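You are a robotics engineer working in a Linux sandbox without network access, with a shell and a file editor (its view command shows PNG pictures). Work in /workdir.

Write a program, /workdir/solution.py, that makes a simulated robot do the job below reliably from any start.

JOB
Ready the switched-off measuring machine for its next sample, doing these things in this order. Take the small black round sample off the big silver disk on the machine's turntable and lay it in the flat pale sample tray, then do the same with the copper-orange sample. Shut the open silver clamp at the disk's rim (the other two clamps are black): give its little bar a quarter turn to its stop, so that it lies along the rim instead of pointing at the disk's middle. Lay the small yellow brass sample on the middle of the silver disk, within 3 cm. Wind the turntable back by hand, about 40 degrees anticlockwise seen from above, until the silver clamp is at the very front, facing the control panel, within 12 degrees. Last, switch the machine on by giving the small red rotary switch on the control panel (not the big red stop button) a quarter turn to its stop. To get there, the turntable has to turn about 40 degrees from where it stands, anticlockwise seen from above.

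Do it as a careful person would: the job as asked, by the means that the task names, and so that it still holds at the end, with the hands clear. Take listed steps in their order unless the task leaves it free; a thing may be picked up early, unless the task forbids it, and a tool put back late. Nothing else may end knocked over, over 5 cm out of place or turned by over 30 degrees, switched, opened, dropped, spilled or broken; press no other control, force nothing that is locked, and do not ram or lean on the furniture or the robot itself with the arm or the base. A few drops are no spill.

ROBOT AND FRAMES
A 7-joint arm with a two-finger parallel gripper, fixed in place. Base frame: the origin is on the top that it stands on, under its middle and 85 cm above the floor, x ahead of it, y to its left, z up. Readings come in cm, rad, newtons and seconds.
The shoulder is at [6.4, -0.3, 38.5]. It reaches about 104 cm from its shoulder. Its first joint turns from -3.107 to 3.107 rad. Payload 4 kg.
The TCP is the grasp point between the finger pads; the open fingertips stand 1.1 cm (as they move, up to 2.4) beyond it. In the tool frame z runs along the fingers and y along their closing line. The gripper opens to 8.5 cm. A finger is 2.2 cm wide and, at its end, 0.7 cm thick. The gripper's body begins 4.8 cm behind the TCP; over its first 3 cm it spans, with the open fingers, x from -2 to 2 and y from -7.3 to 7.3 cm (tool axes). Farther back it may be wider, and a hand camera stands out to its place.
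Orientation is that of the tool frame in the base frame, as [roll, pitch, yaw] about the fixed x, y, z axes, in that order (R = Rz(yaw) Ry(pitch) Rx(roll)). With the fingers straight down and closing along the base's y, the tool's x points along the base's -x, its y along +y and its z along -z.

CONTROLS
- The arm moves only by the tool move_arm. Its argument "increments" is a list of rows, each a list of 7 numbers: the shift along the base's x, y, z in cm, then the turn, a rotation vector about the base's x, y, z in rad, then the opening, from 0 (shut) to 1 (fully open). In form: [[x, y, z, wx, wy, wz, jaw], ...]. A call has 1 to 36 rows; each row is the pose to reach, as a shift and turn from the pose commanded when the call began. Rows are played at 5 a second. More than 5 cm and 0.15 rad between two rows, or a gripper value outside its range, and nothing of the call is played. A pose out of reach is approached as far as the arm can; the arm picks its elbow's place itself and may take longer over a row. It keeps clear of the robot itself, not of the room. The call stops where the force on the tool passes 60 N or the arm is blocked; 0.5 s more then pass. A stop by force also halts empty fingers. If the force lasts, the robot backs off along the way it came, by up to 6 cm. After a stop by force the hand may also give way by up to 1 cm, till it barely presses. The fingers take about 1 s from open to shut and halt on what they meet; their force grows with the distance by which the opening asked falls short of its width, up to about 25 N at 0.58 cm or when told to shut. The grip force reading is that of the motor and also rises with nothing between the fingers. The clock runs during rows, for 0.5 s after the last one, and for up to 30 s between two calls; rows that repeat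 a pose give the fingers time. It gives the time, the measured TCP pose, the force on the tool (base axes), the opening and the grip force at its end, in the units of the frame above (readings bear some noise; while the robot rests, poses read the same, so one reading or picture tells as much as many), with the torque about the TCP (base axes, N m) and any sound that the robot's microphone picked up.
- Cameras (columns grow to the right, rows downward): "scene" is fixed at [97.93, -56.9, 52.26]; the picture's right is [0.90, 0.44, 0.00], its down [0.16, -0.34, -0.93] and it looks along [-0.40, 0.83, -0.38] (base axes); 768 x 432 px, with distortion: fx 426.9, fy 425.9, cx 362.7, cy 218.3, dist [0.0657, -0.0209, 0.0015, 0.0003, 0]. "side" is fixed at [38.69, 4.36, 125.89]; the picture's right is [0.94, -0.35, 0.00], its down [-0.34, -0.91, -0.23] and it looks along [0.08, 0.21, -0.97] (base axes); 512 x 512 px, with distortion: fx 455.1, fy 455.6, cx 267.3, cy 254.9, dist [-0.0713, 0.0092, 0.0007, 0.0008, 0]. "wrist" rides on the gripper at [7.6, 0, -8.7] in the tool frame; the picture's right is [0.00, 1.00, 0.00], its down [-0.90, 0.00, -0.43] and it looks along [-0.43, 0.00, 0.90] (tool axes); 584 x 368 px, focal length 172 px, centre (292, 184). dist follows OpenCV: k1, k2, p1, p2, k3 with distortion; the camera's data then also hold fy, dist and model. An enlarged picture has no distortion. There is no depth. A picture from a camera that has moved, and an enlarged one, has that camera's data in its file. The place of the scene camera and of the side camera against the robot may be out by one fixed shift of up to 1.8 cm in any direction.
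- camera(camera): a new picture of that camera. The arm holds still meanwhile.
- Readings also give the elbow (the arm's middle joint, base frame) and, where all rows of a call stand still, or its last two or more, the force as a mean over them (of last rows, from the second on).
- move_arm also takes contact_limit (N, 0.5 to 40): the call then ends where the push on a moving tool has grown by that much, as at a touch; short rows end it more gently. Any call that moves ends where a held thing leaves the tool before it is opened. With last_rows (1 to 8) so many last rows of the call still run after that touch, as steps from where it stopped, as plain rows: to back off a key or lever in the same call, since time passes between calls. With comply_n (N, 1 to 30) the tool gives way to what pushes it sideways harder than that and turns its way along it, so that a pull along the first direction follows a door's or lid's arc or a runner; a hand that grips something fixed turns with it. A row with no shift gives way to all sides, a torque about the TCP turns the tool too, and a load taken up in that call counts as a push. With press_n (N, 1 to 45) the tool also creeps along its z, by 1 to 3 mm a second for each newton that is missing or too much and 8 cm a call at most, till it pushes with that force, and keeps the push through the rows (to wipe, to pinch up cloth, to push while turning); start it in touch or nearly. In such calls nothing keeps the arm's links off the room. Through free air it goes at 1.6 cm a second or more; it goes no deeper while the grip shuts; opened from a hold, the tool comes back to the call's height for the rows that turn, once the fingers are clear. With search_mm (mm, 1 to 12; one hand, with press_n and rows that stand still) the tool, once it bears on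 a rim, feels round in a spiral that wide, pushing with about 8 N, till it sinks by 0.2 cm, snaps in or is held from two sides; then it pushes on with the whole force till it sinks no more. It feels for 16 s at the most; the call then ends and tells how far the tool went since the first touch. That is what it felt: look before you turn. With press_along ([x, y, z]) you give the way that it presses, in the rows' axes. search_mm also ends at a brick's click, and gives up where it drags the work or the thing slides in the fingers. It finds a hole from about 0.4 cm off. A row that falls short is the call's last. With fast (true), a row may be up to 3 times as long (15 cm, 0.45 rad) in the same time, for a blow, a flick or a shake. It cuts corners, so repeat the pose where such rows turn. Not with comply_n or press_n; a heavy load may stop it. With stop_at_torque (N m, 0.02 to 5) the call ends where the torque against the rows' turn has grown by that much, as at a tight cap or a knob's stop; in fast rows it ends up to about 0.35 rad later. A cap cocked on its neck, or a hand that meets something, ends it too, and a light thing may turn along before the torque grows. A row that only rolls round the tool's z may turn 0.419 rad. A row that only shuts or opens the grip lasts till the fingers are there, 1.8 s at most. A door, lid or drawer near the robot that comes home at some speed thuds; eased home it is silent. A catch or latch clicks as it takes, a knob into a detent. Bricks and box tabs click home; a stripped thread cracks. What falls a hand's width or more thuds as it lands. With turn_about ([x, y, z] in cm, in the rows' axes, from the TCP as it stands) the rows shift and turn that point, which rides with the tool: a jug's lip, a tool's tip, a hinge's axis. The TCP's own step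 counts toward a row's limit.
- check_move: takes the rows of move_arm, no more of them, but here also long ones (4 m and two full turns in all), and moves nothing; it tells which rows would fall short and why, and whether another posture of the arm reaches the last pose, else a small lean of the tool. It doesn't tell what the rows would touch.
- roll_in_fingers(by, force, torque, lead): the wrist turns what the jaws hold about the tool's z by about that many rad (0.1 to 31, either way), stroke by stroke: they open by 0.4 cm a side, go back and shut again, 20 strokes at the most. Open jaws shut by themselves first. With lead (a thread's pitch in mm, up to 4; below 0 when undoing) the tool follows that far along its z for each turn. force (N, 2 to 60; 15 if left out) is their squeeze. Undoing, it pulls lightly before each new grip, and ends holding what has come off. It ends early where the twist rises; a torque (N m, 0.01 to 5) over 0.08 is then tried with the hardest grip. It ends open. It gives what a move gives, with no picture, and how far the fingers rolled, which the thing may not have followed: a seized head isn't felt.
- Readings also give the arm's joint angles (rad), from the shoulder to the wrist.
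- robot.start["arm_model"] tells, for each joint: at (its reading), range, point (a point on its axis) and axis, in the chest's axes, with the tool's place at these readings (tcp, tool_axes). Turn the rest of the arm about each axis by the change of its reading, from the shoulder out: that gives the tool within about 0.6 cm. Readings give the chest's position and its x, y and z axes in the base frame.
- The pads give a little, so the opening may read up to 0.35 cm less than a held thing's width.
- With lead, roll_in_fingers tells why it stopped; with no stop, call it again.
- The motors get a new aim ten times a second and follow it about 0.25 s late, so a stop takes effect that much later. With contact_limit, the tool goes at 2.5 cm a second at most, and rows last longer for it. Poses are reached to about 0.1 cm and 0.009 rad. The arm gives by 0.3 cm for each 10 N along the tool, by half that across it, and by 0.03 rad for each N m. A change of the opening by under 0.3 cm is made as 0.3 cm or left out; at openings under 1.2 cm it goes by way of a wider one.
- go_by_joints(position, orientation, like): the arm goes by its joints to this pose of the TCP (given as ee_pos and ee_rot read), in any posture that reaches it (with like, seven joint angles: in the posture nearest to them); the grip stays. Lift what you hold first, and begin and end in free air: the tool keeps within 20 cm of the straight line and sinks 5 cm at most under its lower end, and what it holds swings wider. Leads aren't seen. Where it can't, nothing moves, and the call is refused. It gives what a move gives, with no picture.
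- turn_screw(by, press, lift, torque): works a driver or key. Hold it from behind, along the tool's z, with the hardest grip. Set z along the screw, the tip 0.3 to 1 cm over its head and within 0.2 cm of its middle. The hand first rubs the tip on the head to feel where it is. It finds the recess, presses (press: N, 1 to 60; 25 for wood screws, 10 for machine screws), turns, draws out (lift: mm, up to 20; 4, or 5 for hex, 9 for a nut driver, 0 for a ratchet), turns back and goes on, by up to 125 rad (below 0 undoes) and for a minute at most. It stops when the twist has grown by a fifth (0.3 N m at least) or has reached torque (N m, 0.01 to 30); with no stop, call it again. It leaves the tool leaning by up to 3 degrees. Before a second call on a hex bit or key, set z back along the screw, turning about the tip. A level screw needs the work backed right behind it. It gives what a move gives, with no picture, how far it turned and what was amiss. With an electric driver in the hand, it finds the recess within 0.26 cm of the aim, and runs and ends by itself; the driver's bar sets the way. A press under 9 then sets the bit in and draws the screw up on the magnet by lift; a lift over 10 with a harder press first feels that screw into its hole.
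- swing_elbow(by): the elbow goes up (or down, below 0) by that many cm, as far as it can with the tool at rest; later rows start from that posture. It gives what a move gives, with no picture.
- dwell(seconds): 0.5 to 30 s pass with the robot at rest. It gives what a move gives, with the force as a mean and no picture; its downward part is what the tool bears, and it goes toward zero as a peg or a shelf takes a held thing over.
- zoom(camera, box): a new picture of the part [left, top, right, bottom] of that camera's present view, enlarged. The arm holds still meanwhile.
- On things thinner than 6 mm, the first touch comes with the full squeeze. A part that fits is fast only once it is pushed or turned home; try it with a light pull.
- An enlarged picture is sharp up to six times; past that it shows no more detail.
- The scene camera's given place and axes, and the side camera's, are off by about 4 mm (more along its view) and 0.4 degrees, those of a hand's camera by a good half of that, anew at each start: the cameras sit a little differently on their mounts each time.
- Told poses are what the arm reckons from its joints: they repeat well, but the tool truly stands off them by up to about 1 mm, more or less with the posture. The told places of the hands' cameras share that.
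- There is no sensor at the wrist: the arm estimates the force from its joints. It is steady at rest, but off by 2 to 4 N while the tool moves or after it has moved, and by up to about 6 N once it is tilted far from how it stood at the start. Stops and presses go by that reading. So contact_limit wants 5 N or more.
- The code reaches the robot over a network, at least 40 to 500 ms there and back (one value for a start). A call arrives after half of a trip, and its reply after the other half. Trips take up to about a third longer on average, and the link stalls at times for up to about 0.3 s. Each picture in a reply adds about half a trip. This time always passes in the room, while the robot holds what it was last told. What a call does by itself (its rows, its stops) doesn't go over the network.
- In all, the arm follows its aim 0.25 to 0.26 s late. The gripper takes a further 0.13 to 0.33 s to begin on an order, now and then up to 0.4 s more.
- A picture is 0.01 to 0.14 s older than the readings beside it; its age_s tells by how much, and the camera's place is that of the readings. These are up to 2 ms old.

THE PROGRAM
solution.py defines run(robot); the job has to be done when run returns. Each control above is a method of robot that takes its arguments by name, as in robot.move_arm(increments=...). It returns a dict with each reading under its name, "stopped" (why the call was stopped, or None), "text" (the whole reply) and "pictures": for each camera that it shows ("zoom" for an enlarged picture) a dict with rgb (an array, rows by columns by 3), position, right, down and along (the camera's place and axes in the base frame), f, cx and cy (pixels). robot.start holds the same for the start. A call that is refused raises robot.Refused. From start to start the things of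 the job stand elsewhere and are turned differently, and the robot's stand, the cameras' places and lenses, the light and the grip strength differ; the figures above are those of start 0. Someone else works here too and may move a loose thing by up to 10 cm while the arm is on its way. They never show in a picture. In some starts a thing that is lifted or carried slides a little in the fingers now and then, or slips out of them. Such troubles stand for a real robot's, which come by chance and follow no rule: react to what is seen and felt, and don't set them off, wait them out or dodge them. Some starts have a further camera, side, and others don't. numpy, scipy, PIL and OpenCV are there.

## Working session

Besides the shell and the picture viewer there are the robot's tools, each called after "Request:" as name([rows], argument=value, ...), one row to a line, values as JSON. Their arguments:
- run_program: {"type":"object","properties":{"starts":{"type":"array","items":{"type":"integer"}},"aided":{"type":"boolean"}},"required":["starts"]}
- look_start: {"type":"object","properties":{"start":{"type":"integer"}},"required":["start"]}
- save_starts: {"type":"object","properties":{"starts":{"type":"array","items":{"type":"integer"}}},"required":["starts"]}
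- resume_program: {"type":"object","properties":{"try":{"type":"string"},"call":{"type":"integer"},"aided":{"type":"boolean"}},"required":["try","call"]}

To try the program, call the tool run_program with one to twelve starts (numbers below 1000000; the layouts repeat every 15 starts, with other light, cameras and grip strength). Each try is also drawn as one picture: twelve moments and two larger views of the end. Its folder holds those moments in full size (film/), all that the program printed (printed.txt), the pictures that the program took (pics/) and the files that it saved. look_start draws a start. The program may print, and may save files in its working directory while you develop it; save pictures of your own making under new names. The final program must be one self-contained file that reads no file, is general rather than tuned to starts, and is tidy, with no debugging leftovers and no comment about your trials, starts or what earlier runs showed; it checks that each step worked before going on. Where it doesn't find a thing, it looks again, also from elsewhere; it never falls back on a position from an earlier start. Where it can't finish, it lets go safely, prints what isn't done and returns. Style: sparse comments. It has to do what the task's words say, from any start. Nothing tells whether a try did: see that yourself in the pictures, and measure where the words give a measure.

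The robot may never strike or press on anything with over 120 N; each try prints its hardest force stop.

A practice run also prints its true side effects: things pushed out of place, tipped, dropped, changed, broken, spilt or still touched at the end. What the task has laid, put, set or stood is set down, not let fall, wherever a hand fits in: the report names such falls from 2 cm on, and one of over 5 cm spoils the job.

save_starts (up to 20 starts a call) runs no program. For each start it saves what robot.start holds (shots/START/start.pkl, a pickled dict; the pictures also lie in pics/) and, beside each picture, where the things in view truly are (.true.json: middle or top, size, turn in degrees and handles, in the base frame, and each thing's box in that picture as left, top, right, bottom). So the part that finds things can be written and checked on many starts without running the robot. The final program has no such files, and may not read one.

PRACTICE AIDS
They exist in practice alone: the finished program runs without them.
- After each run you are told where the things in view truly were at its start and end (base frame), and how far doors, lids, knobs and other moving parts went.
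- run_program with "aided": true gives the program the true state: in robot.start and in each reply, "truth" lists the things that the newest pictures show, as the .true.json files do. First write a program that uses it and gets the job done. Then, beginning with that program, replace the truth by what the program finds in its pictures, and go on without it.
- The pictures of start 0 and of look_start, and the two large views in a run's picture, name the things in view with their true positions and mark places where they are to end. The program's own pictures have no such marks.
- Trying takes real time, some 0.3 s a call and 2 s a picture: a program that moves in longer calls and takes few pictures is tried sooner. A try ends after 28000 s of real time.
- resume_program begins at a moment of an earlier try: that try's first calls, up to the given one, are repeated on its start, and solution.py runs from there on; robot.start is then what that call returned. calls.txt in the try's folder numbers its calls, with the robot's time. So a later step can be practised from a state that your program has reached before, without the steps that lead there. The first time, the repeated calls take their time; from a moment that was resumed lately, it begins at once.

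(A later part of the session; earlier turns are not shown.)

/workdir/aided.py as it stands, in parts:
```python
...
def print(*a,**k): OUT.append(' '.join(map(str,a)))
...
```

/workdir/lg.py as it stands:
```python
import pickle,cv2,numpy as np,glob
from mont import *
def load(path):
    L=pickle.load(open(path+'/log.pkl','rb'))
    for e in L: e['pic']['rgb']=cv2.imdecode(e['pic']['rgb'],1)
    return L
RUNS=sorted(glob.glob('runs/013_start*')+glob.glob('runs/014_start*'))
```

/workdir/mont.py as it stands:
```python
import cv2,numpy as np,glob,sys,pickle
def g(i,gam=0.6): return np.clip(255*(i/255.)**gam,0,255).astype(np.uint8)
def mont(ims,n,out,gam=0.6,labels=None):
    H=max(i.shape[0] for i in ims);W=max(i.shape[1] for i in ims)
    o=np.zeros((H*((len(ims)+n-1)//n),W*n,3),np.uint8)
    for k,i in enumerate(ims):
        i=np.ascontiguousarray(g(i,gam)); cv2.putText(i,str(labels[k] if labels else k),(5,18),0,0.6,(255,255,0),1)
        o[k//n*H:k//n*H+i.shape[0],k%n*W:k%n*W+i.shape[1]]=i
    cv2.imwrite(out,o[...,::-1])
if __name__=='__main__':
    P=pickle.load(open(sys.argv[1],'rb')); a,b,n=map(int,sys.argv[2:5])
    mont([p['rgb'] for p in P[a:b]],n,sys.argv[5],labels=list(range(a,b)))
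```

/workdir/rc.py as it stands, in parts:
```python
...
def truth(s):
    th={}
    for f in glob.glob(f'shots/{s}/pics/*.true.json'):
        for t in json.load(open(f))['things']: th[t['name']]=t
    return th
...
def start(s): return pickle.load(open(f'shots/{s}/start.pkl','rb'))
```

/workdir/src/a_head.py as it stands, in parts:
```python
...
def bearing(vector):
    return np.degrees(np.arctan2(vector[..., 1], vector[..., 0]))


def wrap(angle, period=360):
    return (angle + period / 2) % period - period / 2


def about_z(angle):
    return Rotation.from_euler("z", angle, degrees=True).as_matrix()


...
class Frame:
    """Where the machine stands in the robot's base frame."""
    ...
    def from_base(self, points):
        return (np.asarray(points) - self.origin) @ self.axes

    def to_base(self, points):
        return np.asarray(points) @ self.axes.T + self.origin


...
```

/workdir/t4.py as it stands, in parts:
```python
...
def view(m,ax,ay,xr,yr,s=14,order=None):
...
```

View /workdir/pics/m1.png

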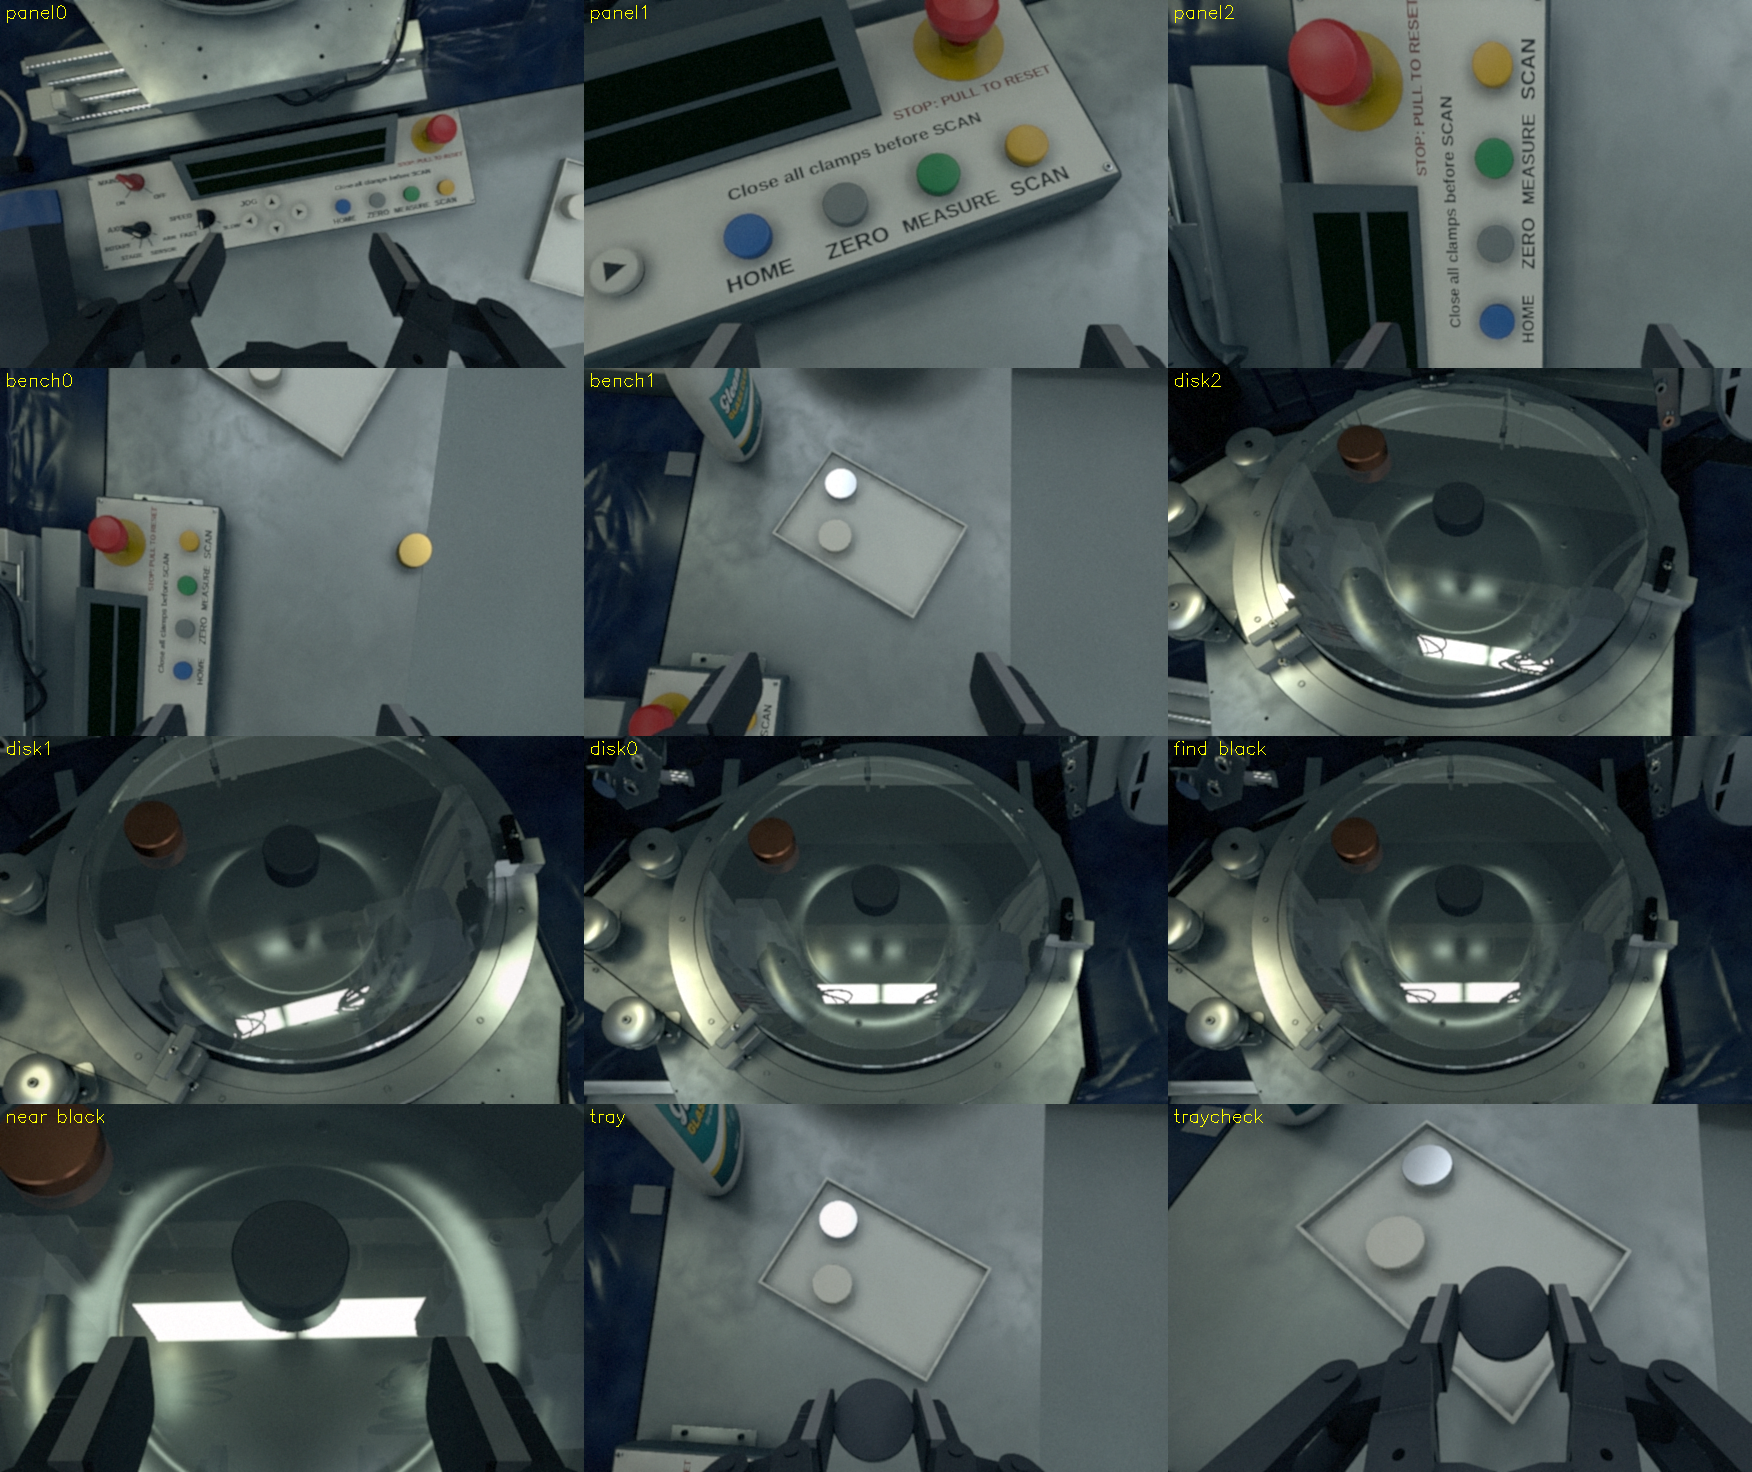

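```bash
cd /workdir && python3 -c "
from lg import *
L=load('runs/014_start16')
mont([e['pic']['rgb'] for e in L if e['cam']=='wrist'][14:],3,'pics/m2.png',gam=.8,labels=[e['tag'] for e in L if e['cam']=='wrist'][14:])
from rc import start
mont([start(s)['pictures']['scene']['rgb'] for s in range(15)][::2]+[start(13)['pictures']['scene']['rgb']],3,'pics/m3.png',gam=.8)
print([list(start(s)['pictures']) for s in range(15)])
"
```

```text
[['scene', 'wrist', 'side'], ['scene', 'wrist', 'side'], ['scene', 'wrist', 'side'], ['scene', 'wrist', 'side'], ['scene', 'wrist', 'side'], ['scene', 'wrist', 'side'], ['scene', 'wrist', 'side'], ['scene', 'wrist', 'side'], ['scene', 'wrist', 'side'], ['scene', 'wrist', 'side'], ['scene', 'wrist', 'side'], ['scene', 'wrist', 'side'], ['scene', 'wrist', 'side'], ['scene', 'wrist', 'side'], ['scene', 'wrist', 'side']]
```

View /workdir/pics/m2.png

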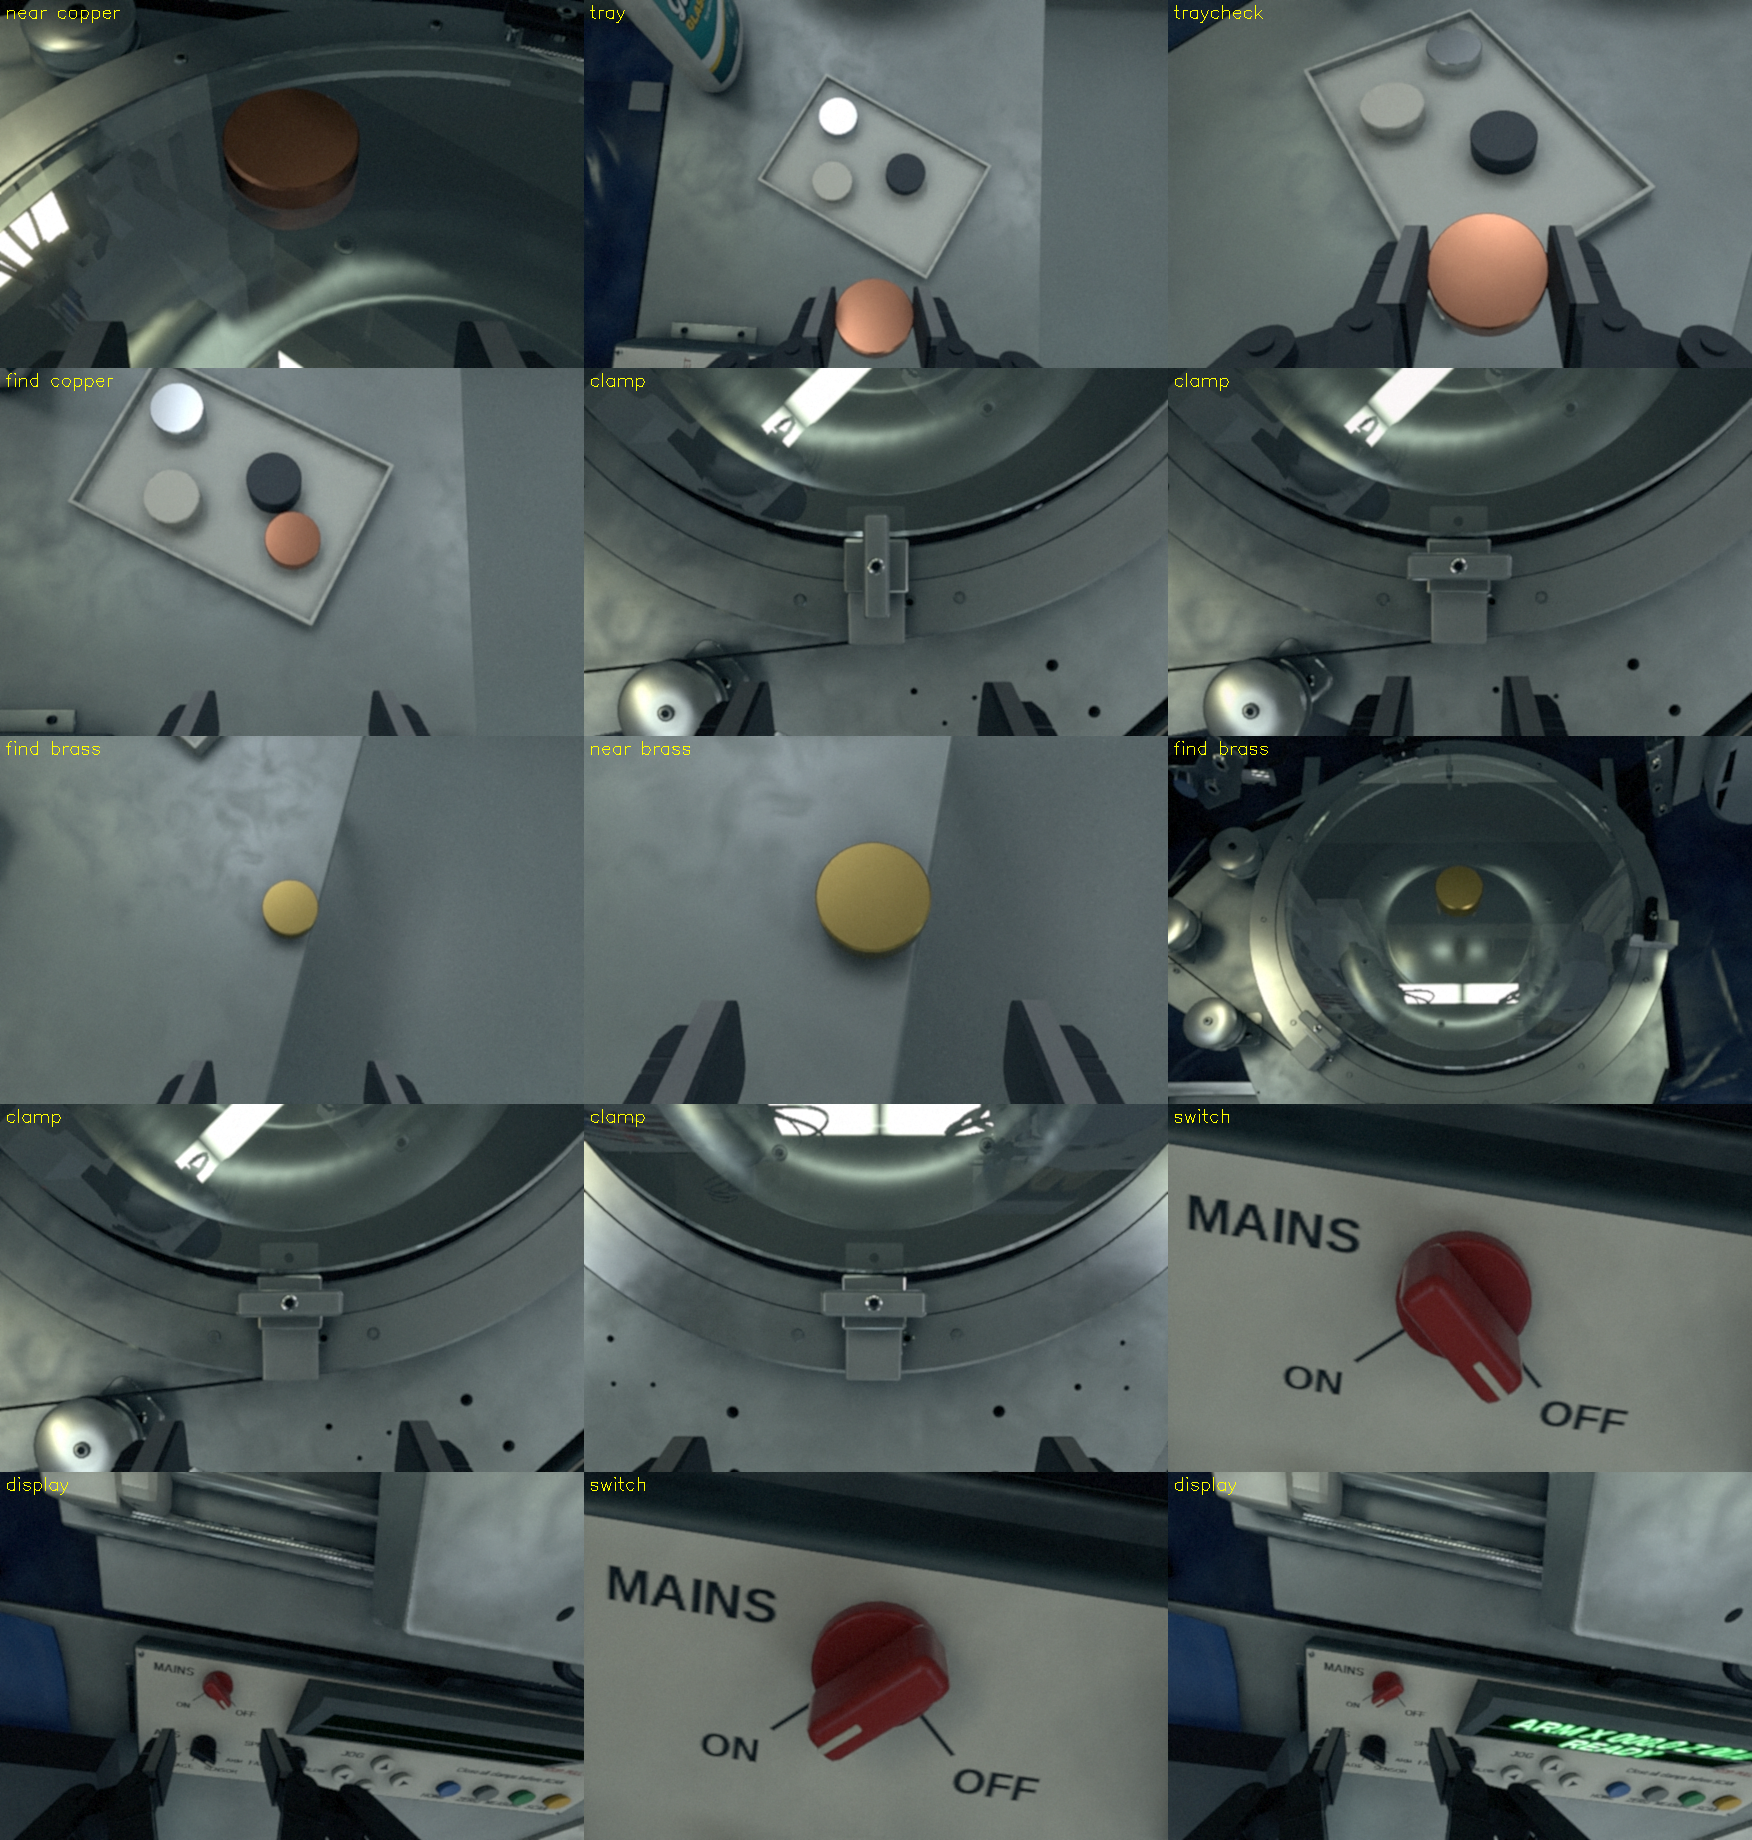

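View /workdir/pics/m3.png

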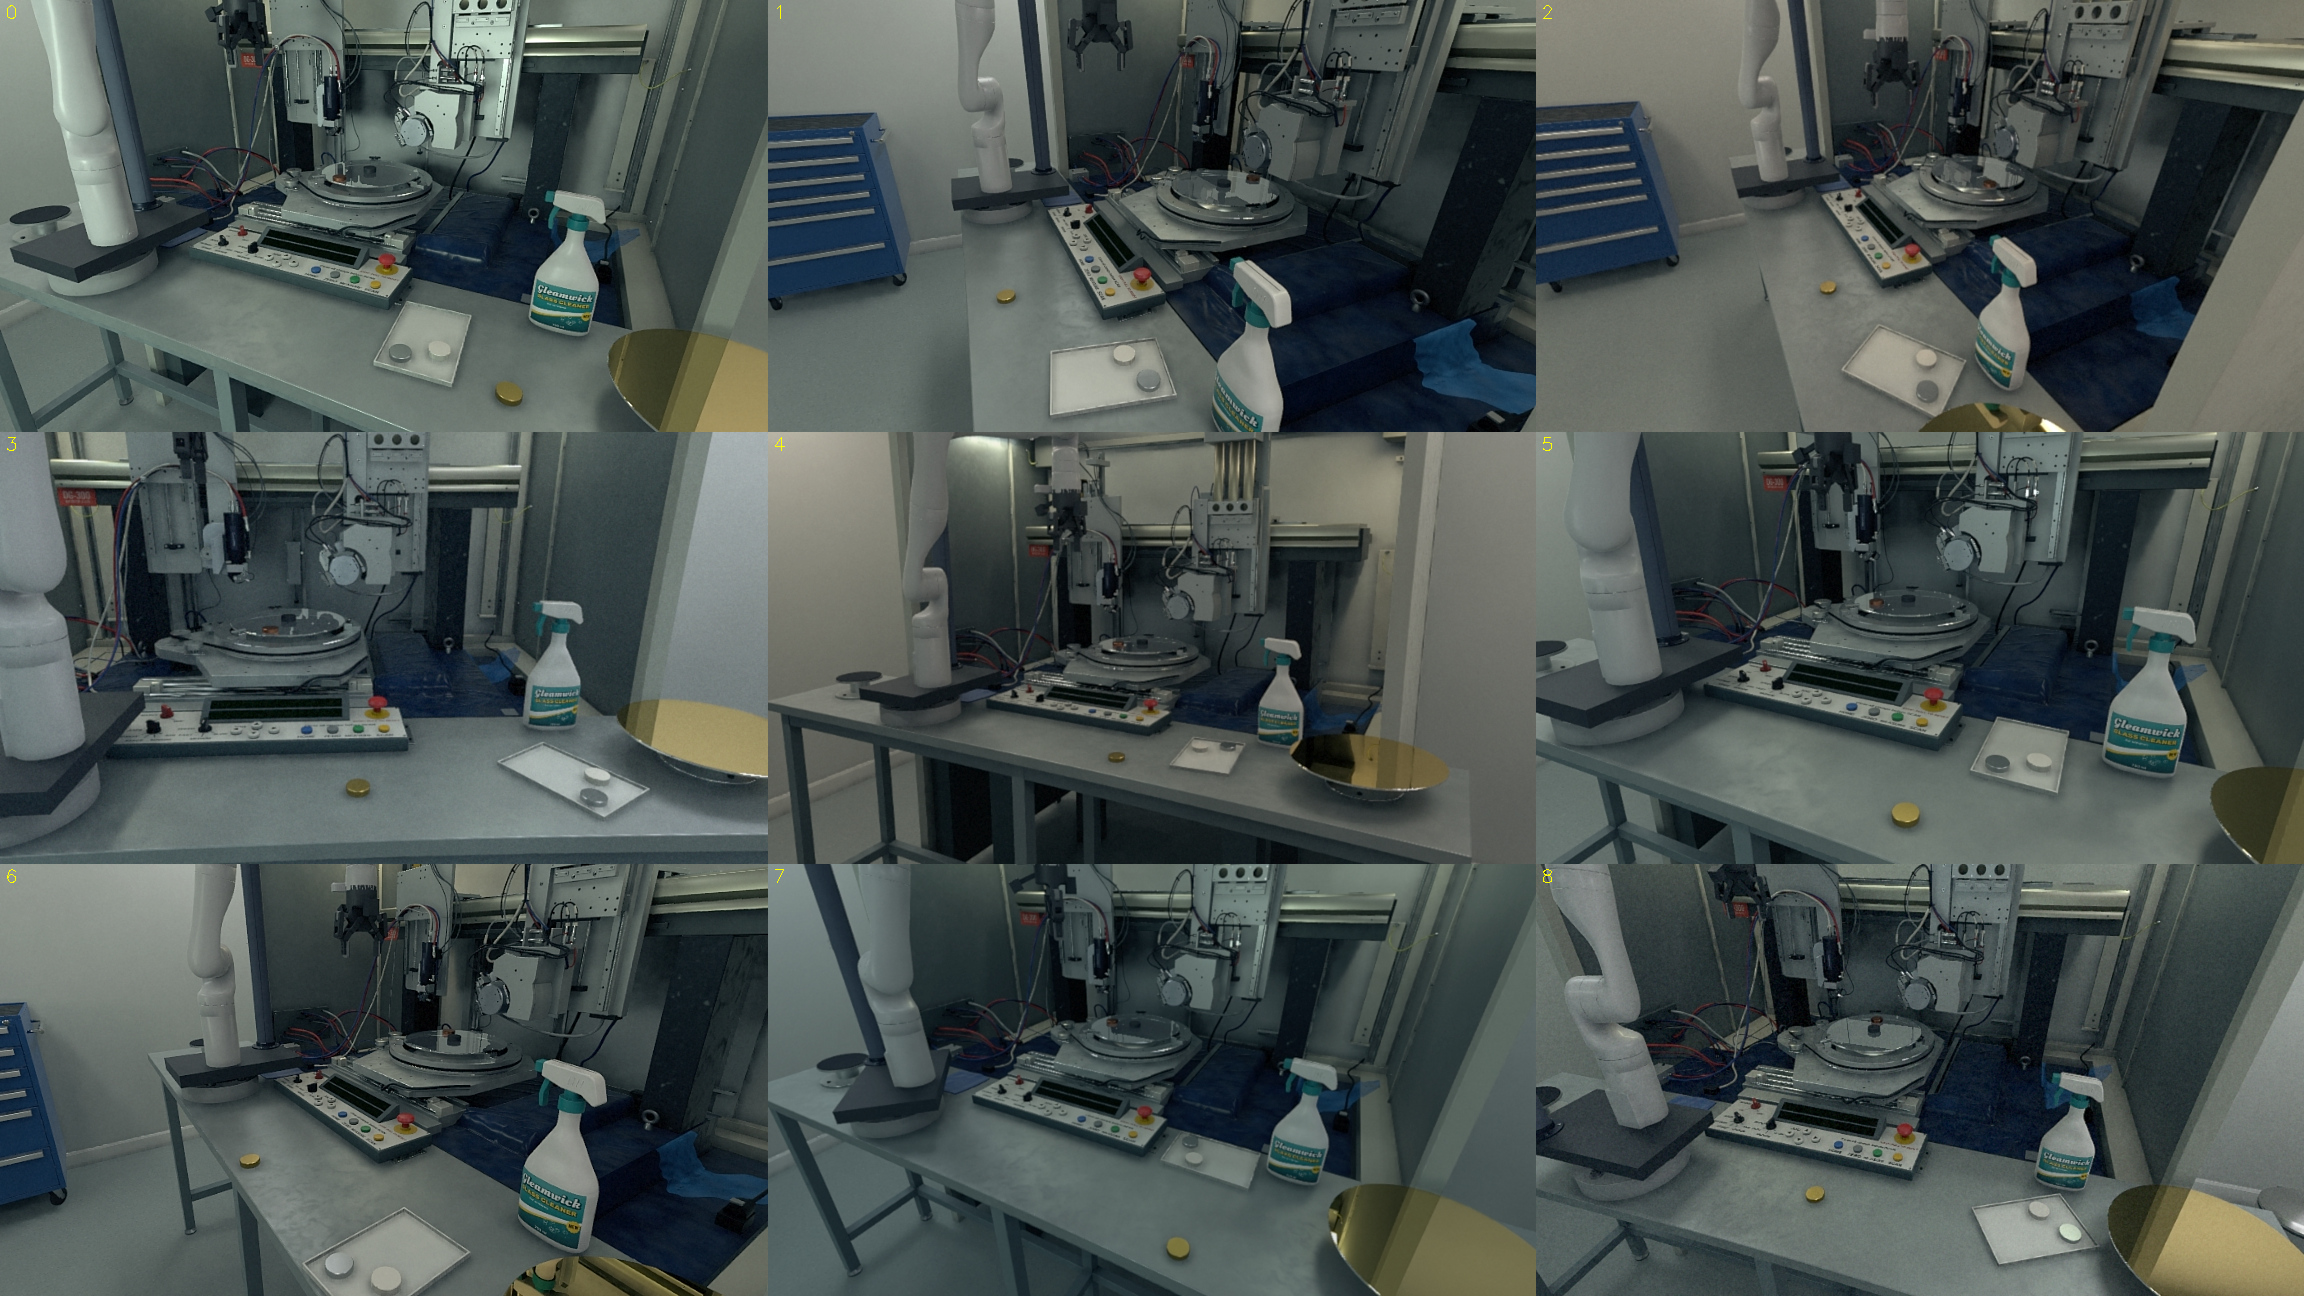

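```bash
cd /workdir && python3 -c "
from lg import *
L=load('runs/014_start16')
e=L[-1]; print(e['frame'])
for n,t in e['truth'].items(): print({k:v for k,v in t.items() if k not in ('box',)})
print(e['state'].keys())
"; nproc; python3 -c "import scipy,cv2,sys;print(scipy.__version__,cv2.__version__,sys.version)"
```

```text
(41.8, 60.0, 0)
{'name': 'graphite sample', 'centre': [86.0, 2.7, 1.0], 'size': [4.0, 4.0, 1.4], 'yaw': -78.0, 'tilt': 0, 'foot_top_z': [0.3, 1.7]}
{'name': 'sample tray', 'centre': [86.1, 5.8, 0.5], 'size': [20.0, 13.5, 0.9], 'yaw': -117.0, 'tilt': 0, 'foot_top_z': [0.0, 0.9]}
{'name': 'copper sample', 'centre': [81.8, 1.3, 0.8], 'size': [4.0, 4.0, 1.0], 'yaw': 168.0, 'tilt': 0, 'foot_top_z': [0.3, 1.3]}
{'name': 'front disk clamp', 'centre': [41.8, 43.8, 15.2], 'handles': [[41.8, 43.8, 15.2]], 'moves': 'turns', 'axis': [0.0, 0.0, 1.0], 'pivot': [41.8, 43.8, 15.2], 'now': 0.0, 'shut_open': [0.0, 90.0]}
{'name': 'brass sample', 'centre': [42.0, 60.0, 15.4], 'size': [4.0, 4.0, 1.2], 'yaw': 151.0, 'tilt': 0, 'foot_top_z': [14.8, 16.0]}
{'name': 'middle of the circular disk', 'top': [41.9, 60.0, 14.8], 'size': [1.6, 1.6], 'yaw': 2.0}
{'name': 'turntable', 'centre': [41.9, 60.0, 11.2], 'moves': 'turns', 'axis': [0.0, 0.0, 1.0], 'pivot': [41.9, 60.0, 13.1], 'now': 2.0, 'shut_open': [0.0, 360.0]}
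{'name': 'mains switch', 'centre': [19.5, 25.7, 4.0], 'handles': [[19.5, 25.7, 4.5]], 'moves': 'turns', 'axis': [0.0, 0.0, -1.0], 'pivot': [19.5, 25.7, 3.0], 'now': 90.0, 'shut_open': [0.0, 90.0]}
{'name': 'black trigger lead', 'centre': [25.5, 63.0, 59.9], 'corners': [[13.5, 64.0, 79.9], [13.5, 64.0, 79.9], [32.9, 58.8, 32.3], [34.5, 61.2, 44.5]], 'top_z': 81.8}
{'name': 'arm head', 'centre': [22.0, 65.3, 44.2], 'moves': 'slides', 'axis': [0.0, 0.0, -1.0], 'now': 0.0, 'shut_open': [0.0, 7.2]}
{'name': 'grey probe lead', 'centre': [24.9, 64.1, 63.9], 'corners': [[12.7, 65.1, 80.3], [12.7, 65.1, 80.3], [36.2, 62.4, 46.4], [36.3, 62.8, 49.1]], 'top_z': 82.7}
{'name': 'grey shutter lead', 'centre': [24.8, 65.4, 63.2], 'corners': [[12.0, 66.1, 80.1], [12.0, 66.1, 80.1], [36.0, 63.2, 42.5], [36.8, 64.3, 47.9]], 'top_z': 83.5}
{'name': 'black sensor lead', 'centre': [50.0, 58.0, 38.5], 'corners': [[54.2, 58.4, 41.5], [46.9, 57.8, 37.7], [46.9, 57.8, 37.7], [54.2, 58.4, 41.5]], 'top_z': 41.5}
{'name': 'black filter lead', 'centre': [50.6, 59.2, 39.1], 'corners': [[54.3, 59.2, 41.9], [48.1, 59.2, 39.8], [48.1, 59.2, 39.8], [54.3, 59.2, 41.9]], 'top_z': 42.0}
{'name': 'second belt pulley', 'centre': [19.5, 49.8, 11.3], 'moves': 'turns', 'axis': [0.0, 0.0, 1.0], 'pivot': [19.5, 49.8, 11.3], 'now': -18.2, 'shut_open': [0.0, 360.0]}
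{'name': 'blue air hose', 'centre': [-1.4, 49.7, 19.7], 'corners': [[6.4, 65.1, 49.5], [-18.5, 33.0, 2.0], [-14.4, 33.3, 1.6], [6.4, 65.1, 49.5]], 'top_z': 49.5}
{'name': 'jog right key', 'centre': [42.2, 17.2, 3.5], 'handles': [[42.2, 17.2, 3.8]], 'moves': 'slides', 'axis': [0.0, 0.0, -1.0], 'now': -0.0, 'shut_open': [0.0, 0.2]}
{'name': 'jog down key', 'centre': [38.6, 15.4, 3.5], 'handles': [[38.6, 15.4, 3.8]], 'moves': 'slides', 'axis': [0.0, 0.0, -1.0], 'now': -0.0, 'shut_open': [0.0, 0.2]}
{'name': 'jog up key', 'centre': [38.6, 19.3, 3.5], 'handles': [[38.6, 19.3, 3.8]], 'moves': 'slides', 'axis': [0.0, 0.0, -1.0], 'now': -0.0, 'shut_open': [0.0, 0.2]}
{'name': 'home key', 'centre': [48.5, 16.8, 3.5], 'handles': [[48.5, 16.8, 3.8]], 'moves': 'slides', 'axis': [0.0, 0.0, -1.0], 'now': -0.0, 'shut_open': [0.0, 0.2]}
{'name': 'jog left key', 'centre': [35.0, 17.2, 3.5], 'handles': [[35.0, 17.2, 3.8]], 'moves': 'slides', 'axis': [0.0, 0.0, -1.0], 'now': -0.0, 'shut_open': [0.0, 0.2]}
{'name': 'zero key', 'centre': [53.5, 16.8, 3.5], 'handles': [[53.5, 16.8, 3.8]], 'moves': 'slides', 'axis': [0.0, 0.0, -1.0], 'now': -0.0, 'shut_open': [0.0, 0.2]}
{'name': 'speed dial', 'centre': [28.8, 18.7, 4.0], 'handles': [[28.8, 18.7, 4.5]], 'moves': 'turns', 'axis': [0.0, 0.0, -1.0], 'pivot': [28.8, 18.7, 3.0], 'now': 60.0, 'shut_open': [0.0, 120.0]}
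{'name': 'measure key', 'centre': [58.5, 16.8, 3.5], 'handles': [[58.5, 16.8, 3.8]], 'moves': 'slides', 'axis': [0.0, 0.0, -1.0], 'now': -0.0, 'shut_open': [0.0, 0.2]}
{'name': 'scan key', 'centre': [63.5, 16.8, 3.5], 'handles': [[63.5, 16.8, 3.8]], 'moves': 'slides', 'axis': [0.0, 0.0, -1.0], 'now': -0.0, 'shut_open': [0.0, 0.2]}
{'name': 'emergency stop', 'centre': [62.8, 24.7, 5.5], 'handles': [[62.8, 24.7, 5.7]], 'moves': 'slides', 'axis': [0.0, 0.0, -1.0], 'now': -0.0, 'shut_open': [0.0, 0.6]}
{'name': 'alumina sample', 'centre': [84.7, 10.0, 0.9], 'size': [4.0, 4.0, 1.2], 'yaw': -117.0, 'tilt': 0, 'foot_top_z': [0.3, 1.5]}
{'name': 'spray bottle trigger', 'centre': [95.3, 24.0, 22.5], 'handles': [[94.6, 24.0, 22.0]], 'moves': 'turns', 'axis': [0.0, -1.0, 0.0], 'pivot': [95.7, 24.0, 24.8], 'now': -0.0, 'shut_open': [0.0, 20.0]}
{'name': 'steel sample', 'centre': [91.7, 9.9, 0.8], 'size': [4.0, 4.0, 1.0], 'yaw': -117.0, 'tilt': 0, 'foot_top_z': [0.3, 1.3]}
{'name': 'sensor drum', 'centre': [56.0, 59.7, 29.1], 'moves': 'turns', 'axis': [0.0, -1.0, 0.0], 'pivot': [56.7, 56.1, 28.7], 'now': 0.0, 'shut_open': [0.0, 10.0]}
{'name': 'right disk clamp', 'centre': [57.8, 57.5, 15.2], 'handles': [[57.8, 57.5, 15.2]], 'moves': 'turns', 'axis': [0.0, 0.0, 1.0], 'pivot': [57.8, 57.5, 15.2], 'now': 0.0, 'shut_open': [0.0, 90.0]}
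{'name': 'circular disk', 'centre': [41.9, 60.0, 14.6], 'size': [30.0, 30.0, 0.4], 'yaw': 2.0, 'tilt': 0, 'foot_top_z': [14.4, 14.8]}
{'name': 'stage', 'centre': [38.7, 57.1, 7.3], 'moves': 'slides', 'axis': [-1.0, 0.0, 0.0], 'now': -0.12, 'shut_open': [0.0, 6.0]}
{'name': 'left disk clamp', 'centre': [36.5, 75.3, 15.2], 'handles': [[36.5, 75.3, 15.2]], 'moves': 'turns', 'axis': [0.0, 0.0, -1.0], 'pivot': [36.5, 75.3, 15.2], 'now': 0.0, 'shut_open': [0.0, 90.0]}
{'name': 'grey drum cable', 'centre': [65.1, 69.3, 21.5], 'corners': [[76.2, 73.8, 25.2], [54.3, 61.3, 25.1], [54.3, 61.3, 25.1], [76.2, 73.8, 25.2]], 'top_z': 25.2}
{'name': 'third belt pulley', 'centre': [19.4, 67.8, 11.3], 'moves': 'turns', 'axis': [0.0, 0.0, 1.0], 'pivot': [19.4, 67.8, 11.3], 'now': -296.9, 'shut_open': [0.0, 360.0]}
{'name': 'spray bottle', 'centre': [99.0, 24.0, 13.5], 'size': [11.1, 5.8, 27.0], 'yaw': 0.0, 'tilt': 0, 'foot_top_z': [0.0, 27.0]}
{'name': 'first belt pulley', 'centre': [13.6, 59.8, 11.3], 'moves': 'turns', 'axis': [0.0, 0.0, 1.0], 'pivot': [13.6, 59.8, 11.3], 'now': -212.3, 'shut_open': [0.0, 360.0]}
{'name': 'red air hose', 'centre': [-2.3, 51.9, 20.0], 'corners': [[6.1, 65.5, 50.3], [-18.5, 35.0, 2.0], [-15.7, 35.3, 1.7], [6.1, 65.5, 50.3]], 'top_z': 50.3}
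{'name': 'axis dial', 'centre': [19.2, 18.7, 4.0], 'handles': [[19.2, 18.7, 4.5]], 'moves': 'turns', 'axis': [0.0, 0.0, -1.0], 'pivot': [19.2, 18.7, 3.0], 'now': 0.0, 'shut_open': [0.0, 120.0]}
{'name': 'microfibre cloth', 'centre': [-2.2, 21.4, 0.3], 'corners': [[-8.4, 27.8, 0.3], [-9.2, 14.9, 0.3], [3.8, 14.6, 0.5], [4.6, 27.5, 0.3]], 'top_z': 0.5, 'own_corners': [[-9.2, 14.9, 0.3], [3.8, 14.6, 0.5], [4.6, 27.5, 0.3], [-8.4, 27.8, 0.3]], 'lies_open': 1.0}
dict_keys(['stopped', 'clock', 'ee_pos', 'ee_rot', 'wrist_force', 'wrist_torque', 'grip_width', 'gripper_force', 'joint angles', 'elbow', "joints allow a turn about the tool's z of", 'chest position', 'chest axes'])
2
1.16.1 4.12.0 3.13.15 (main, Aug  5 2026, 12:25:43) [GCC 15.3.0]
```

Request:
save_starts(starts=[100,101,102,103,104,105,106,107,108,109,110,111,112,113,114,115,116,117,118,119])

```text
shots/100: start.pkl, pics/000_scene.true.json, pics/000_wrist.true.json, pics/000_side.true.json
shots/101: start.pkl, pics/000_scene.true.json, pics/000_wrist.true.json, pics/000_side.true.json
shots/102: start.pkl, pics/000_scene.true.json, pics/000_wrist.true.json, pics/000_side.true.json
shots/103: start.pkl, pics/000_scene.true.json, pics/000_wrist.true.json, pics/000_side.true.json
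shots/104: start.pkl, pics/000_scene.true.json, pics/000_wrist.true.json, pics/000_side.true.json
shots/105: start.pkl, pics/000_scene.true.json, pics/000_wrist.true.json, pics/000_side.true.json
shots/106: start.pkl, pics/000_scene.true.json, pics/000_wrist.true.json, pics/000_side.true.json
shots/107: start.pkl, pics/000_scene.true.json, pics/000_wrist.true.json, pics/000_side.true.json
shots/108: start.pkl, pics/000_scene.true.json, pics/000_wrist.true.json, pics/000_side.true.json
shots/109: start.pkl, pics/000_scene.true.json, pics/000_wrist.true.json, pics/000_side.true.json
shots/110: start.pkl, pics/000_scene.true.json, pics/000_wrist.true.json, pics/000_side.true.json
shots/111: start.pkl, pics/000_scene.true.json, pics/000_wrist.true.json, pics/000_side.true.json
shots/112: start.pkl, pics/000_scene.true.json, pics/000_wrist.true.json, pics/000_side.true.json
shots/113: start.pkl, pics/000_scene.true.json, pics/000_wrist.true.json, pics/000_side.true.json
shots/114: start.pkl, pics/000_scene.true.json, pics/000_wrist.true.json, pics/000_side.true.json
shots/115: start.pkl, pics/000_scene.true.json, pics/000_wrist.true.json, pics/000_side.true.json
shots/116: start.pkl, pics/000_scene.true.json, pics/000_wrist.true.json, pics/000_side.true.json
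shots/117: start.pkl, pics/000_scene.true.json, pics/000_wrist.true.json, pics/000_side.true.json
shots/118: start.pkl, pics/000_scene.true.json, pics/000_wrist.true.json, pics/000_side.true.json
shots/119: start.pkl, pics/000_scene.true.json, pics/000_wrist.true.json, pics/000_side.true.json
```

```bash
cd /workdir && cat > src/c1.py <<'E'


class View:
    """A picture, and the camera that took it as it stands in the machine's frame."""

    def __init__(self, picture, place, axes):
        self.place, self.axes = place, axes
        self.focus = np.array([picture["f"], picture.get("fy", picture["f"])])
        self.middle = np.array([picture["cx"], picture["cy"]]) - 0.5
        self.distortion = np.array(picture.get("dist", np.zeros(5)), float)
        rgb = np.asarray(picture["rgb"], np.float32) + 4
        level = rgb.mean(2, keepdims=True)
        lit = (level[..., 0] >= np.median(level)) & (rgb.max(2) < 250)
        self.rgb = rgb / np.median((rgb / level)[lit], axis=0) if lit.any() else rgb
        self.clear = np.ones(rgb.shape[:2], np.uint8)

    def project(self, points):
        seen = (np.asarray(points, float) - self.place) @ self.axes
        x, y = np.moveaxis(seen[..., :2] / seen[..., 2:].clip(0.1), -1, 0).clip(-3, 3)
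        k1, k2, p1, p2, _ = self.distortion
        square = (x * x + y * y).clip(max=2)
        radial = 1 + k1 * square + k2 * square ** 2 + 2 * (p1 * y + p2 * x)
        return np.stack([x * radial + p2 * square, y * radial + p1 * square], -1) * self.focus + self.middle

    def rays(self, pixels):
        flat = (np.reshape(pixels, (-1, 1, 2)) - self.middle) / self.focus
        flat = cv2.undistortPoints(flat, np.eye(3), self.distortion)[:, 0]
        return np.column_stack([flat, np.ones(len(flat))]) @ self.axes.T

    def on_level(self, pixels, z):
        rays = self.rays(pixels)
        return self.place + rays * ((z - self.place[2]) / rays[:, 2].clip(max=-1e-3))[:, None]

    def blobs(self, colour, z):
        """Places of the patches of this colour that would be the size of a key at height z."""
        count, _, stats, middles = cv2.connectedComponentsWithStats(
            has_colour(cv2.GaussianBlur(self.rgb, (0, 0), 0.6), colour).astype(np.uint8))
        if count < 2:
            return np.zeros((0, 2))
        places, pixels = self.on_level(middles[1:], z), stats[1:, cv2.CC_STAT_AREA]
        area = pixels * (((places - self.place) @ self.axes[:, 2]) / self.focus[0]) ** 2
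        return places[(pixels > 3) & (area > 0.5) & (area < 40), :2]


def has_colour(rgb, colour):
    hue, saturation, _ = np.moveaxis(cv2.cvtColor(np.atleast_2d(rgb).astype(np.float32).reshape(-1, 1, 3),
                                                  cv2.COLOR_RGB2HSV).reshape(np.shape(rgb)), -1, 0)
    middle, spread, least = COLOURS[colour]
    return (np.abs(wrap(hue - middle)) < spread) & (saturation > least)


def match_panel(view):
    """The machine's frame, as seen from the view's frame, by the pattern of the panel's coloured controls."""
    marks = np.array([place for _, place in LANDMARKS])
    seen = [view.blobs(colour, place[2]) for colour, place in LANDMARKS]
    best, best_cost = None, 1.9
    for i, j in itertools.combinations(range(len(marks)), 2):
        for a, b in itertools.product(seen[i], seen[j]):
            span = (marks[j] - marks[i])[:2]
            if abs(np.linalg.norm(b - a) - np.linalg.norm(span)) > 0.15 * np.linalg.norm(span) + 0.5:
                continue
            turn = bearing(b - a) - bearing(span)
            guess = marks @ about_z(turn).T
            origin = (a + b - guess[i, :2] - guess[j, :2]) / 2
            misses = np.array([np.linalg.norm(spots - spot[:2] - origin, axis=1).min(initial=99)
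                               for spots, spot in zip(seen, guess)])
            cost = np.minimum((misses / 2.5) ** 2, 1).sum()
            if cost < best_cost:
                best, best_cost = Frame(*origin, turn), cost
    return best, best_cost
E
cat > v0.py <<'E'
import pickle,glob,json,sys
exec(open('src/a_head.py').read())
np.set_printoptions(precision=2,suppress=True,linewidth=200)
COLOURS={"red":(356,16,.42),"yellow":(44,16,.35),"green":(145,28,.25),"blue":(217,22,.28)}
LANDMARKS=[("blue",(6.7,-43.2,3.6)),("green",(16.7,-43.2,3.6)),("yellow",(21.7,-43.2,3.6)),("red",(21,-35.3,5.8)),("red",(-22.2,-34.4,4.2))]
exec(open('src/c1.py').read())
from rc import truth,start
def true_frame(n):
    l=n%15; th=truth(l); c=th['turntable']['centre']; return Frame(c[0],c[1],round(th['middle of the circular disk']['yaw']+40))
def mkview(p,fr=Frame()): return View(p,fr.from_base(p['position']),fr.axes.T@np.array([p['right'],p['down'],p['along']]).T)
if __name__=='__main__':
  for n in [*range(15),*range(100,120)]:
    S=start(n); tf=true_frame(n); th=truth(n)
    if 'turntable' in th: assert np.allclose(th['turntable']['centre'][:2],tf.origin[:2],atol=.2),n
    o='%3d'%n
    for cam in ('wrist','side','scene'):
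        f,c=match_panel(mkview(S['pictures'][cam]))
        o+='  %-5s '%cam+('none'.ljust(26) if f is None else '%.2f %5.1f %5.1f %5.1f     '%(c,*(tf.from_base(f.to_base([0,-40,0]))[:2]-[0,-40]),wrap(f.place[2]-tf.place[2])))
    print(o)
E
python3 v0.py
```

```text
  0  wrist 0.01  -0.1   0.2  -0.1       side  0.02   2.0   0.0   0.0       scene 0.01   1.6   0.3   0.3     
  1  wrist 0.02   0.1  -0.0  -0.2       side  0.02  -0.8  -0.5   0.1       scene 0.11   0.6  -1.2   0.1     
  2  wrist 0.00   0.0   0.3  -0.5       side  0.00  -0.9  -0.3  -0.1       scene 0.05  -1.3   0.3  -0.5     
  3  wrist 0.00  -0.4   0.4  -0.6       side  0.00  -1.1  -0.4  -0.2       scene 0.16  -1.3  -2.2   1.1     
  4  wrist 1.01   0.3  -0.4   0.3       side  none                        scene 0.06  -0.3  -1.1   0.2     
  5  wrist 0.02   0.0   0.3  -0.0       side  0.00   0.0   1.7  -0.0       scene 0.10   0.1  -1.1   1.2     
  6  wrist 0.03   0.0  -0.3  -0.3       side  0.01  -0.8   1.5  -0.2       scene 0.10  -0.9   2.5  -0.1     
  7  wrist 0.00   0.0   0.3  -0.0       side  0.01   0.7   0.8  -0.0       scene 0.22   1.2  -0.7   0.8     
  8  wrist 0.00  -0.1   0.2  -0.3       side  none                        scene 0.10   0.8   1.8   1.0     
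  9  wrist 0.01  -0.3  -0.0  -0.2       side  none                        scene 0.01   0.9   0.7   0.0     
 10  wrist 0.00   0.1   0.5  -0.4       side  0.01   0.7   1.3  -0.3       scene 0.10   0.9   0.9   0.9     
 11  wrist none                        side  0.01   0.5   1.3  -0.2       scene 0.17  -1.8   0.0   0.2     
 12  wrist 0.04  -0.4   0.4   0.1       side  0.01  -0.2  -0.8  -0.2       scene 0.02  -0.9  -1.4   0.3     
 13  wrist 0.00  -0.2   0.1  -0.1       side  0.00   1.9  -0.3  -0.1       scene 0.01   1.3  -0.8   0.3     
 14  wrist 0.02   0.1   0.3  -0.4       side  1.00  -0.6  -0.9   0.2       scene 0.00  -1.1   0.3   0.1     
100  wrist 0.01   0.0  -0.1  -0.3       side  0.00   1.6   1.3   0.1       scene 0.01   1.0   0.1   0.0     
101  wrist 1.00  -0.1   0.1  -0.2       side  0.00  -1.2  -0.5   0.0       scene 0.06  -0.4  -1.0   0.1     
102  wrist 0.01  -0.2   0.2  -0.8       side  0.01  -0.1   1.2  -0.2       scene 0.03  -1.7   1.2   0.5     
103  wrist 0.02   0.3   0.2  -0.5       side  0.00  -0.1   1.5  -0.3       scene 0.28   1.2  -1.2   1.0     
104  wrist 0.01  -0.1  -0.1  -0.2       side  0.01   1.0  -0.7  -0.3       scene 0.02   1.0  -0.5  -0.3     
105  wrist 0.05   0.2   0.3  -0.1       side  0.00  -0.3   0.7   0.0       scene 0.02  -0.7   1.4   0.1     
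106  wrist 0.01  -0.2  -0.1  -0.4       side  0.00   0.2   0.8  -0.1       scene 0.17   0.4  -0.4   0.7     
107  wrist 0.02   0.2  -0.1   0.4       side  0.01  -0.8   1.5  -0.4       scene 0.06  -1.5   1.7  -0.3     
108  wrist 0.01  -0.1   0.5  -0.1       side  0.00  -0.7  -0.6   0.0       scene 0.18  -0.5  -2.0   0.5     
109  wrist 0.01  -0.2   0.3  -0.1       side  0.02  -1.3   0.2  -0.2       scene 0.04   0.0   0.7  -0.5     
110  wrist 1.01  -1.2   0.2  -0.3       side  0.01  -0.3  -1.4  -0.1       scene 0.01   0.0  -1.1   0.1     
111  wrist 1.00  -0.4   0.5  -0.1       side  0.01  -0.4  -0.3  -0.6       scene 0.04  -0.1  -0.0   0.1     
112  wrist 0.02   0.3   0.4  -0.3       side  0.01  -0.1   1.2  -0.1       scene 0.02   0.1   1.7   0.4     
113  wrist 1.00  -0.0   0.1  -0.1       side  none                        scene 0.01  -0.3   0.3   0.2     
114  wrist 0.00   0.1   0.2  -0.4       side  0.01  -0.1   1.0   0.2       scene 0.07  -1.4  -0.1   0.7     
115  wrist 0.00   0.2   0.3  -0.4       side  0.00   0.3  -1.1  -0.2       scene 0.15  -1.4  -0.3   0.6     
116  wrist 0.02   0.2  -0.0  -0.5       side  0.00  -0.2   0.6  -0.2       scene 0.04  -1.4   1.5  -0.4     
117  wrist 0.07   0.7   0.4  -0.2       side  0.01   0.2  -1.2  -0.3       scene 0.04  -1.8  -0.8  -0.0     
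118  wrist 0.09   0.6  -0.3   0.0       side  0.01  -0.8  -0.5  -0.3       scene 0.16  -3.0   1.7  -0.3     
119  wrist 0.03   0.1   0.3  -0.2       side  0.01  -1.5   0.0  -0.1       scene 0.09  -2.3  -0.0   0.2     
```

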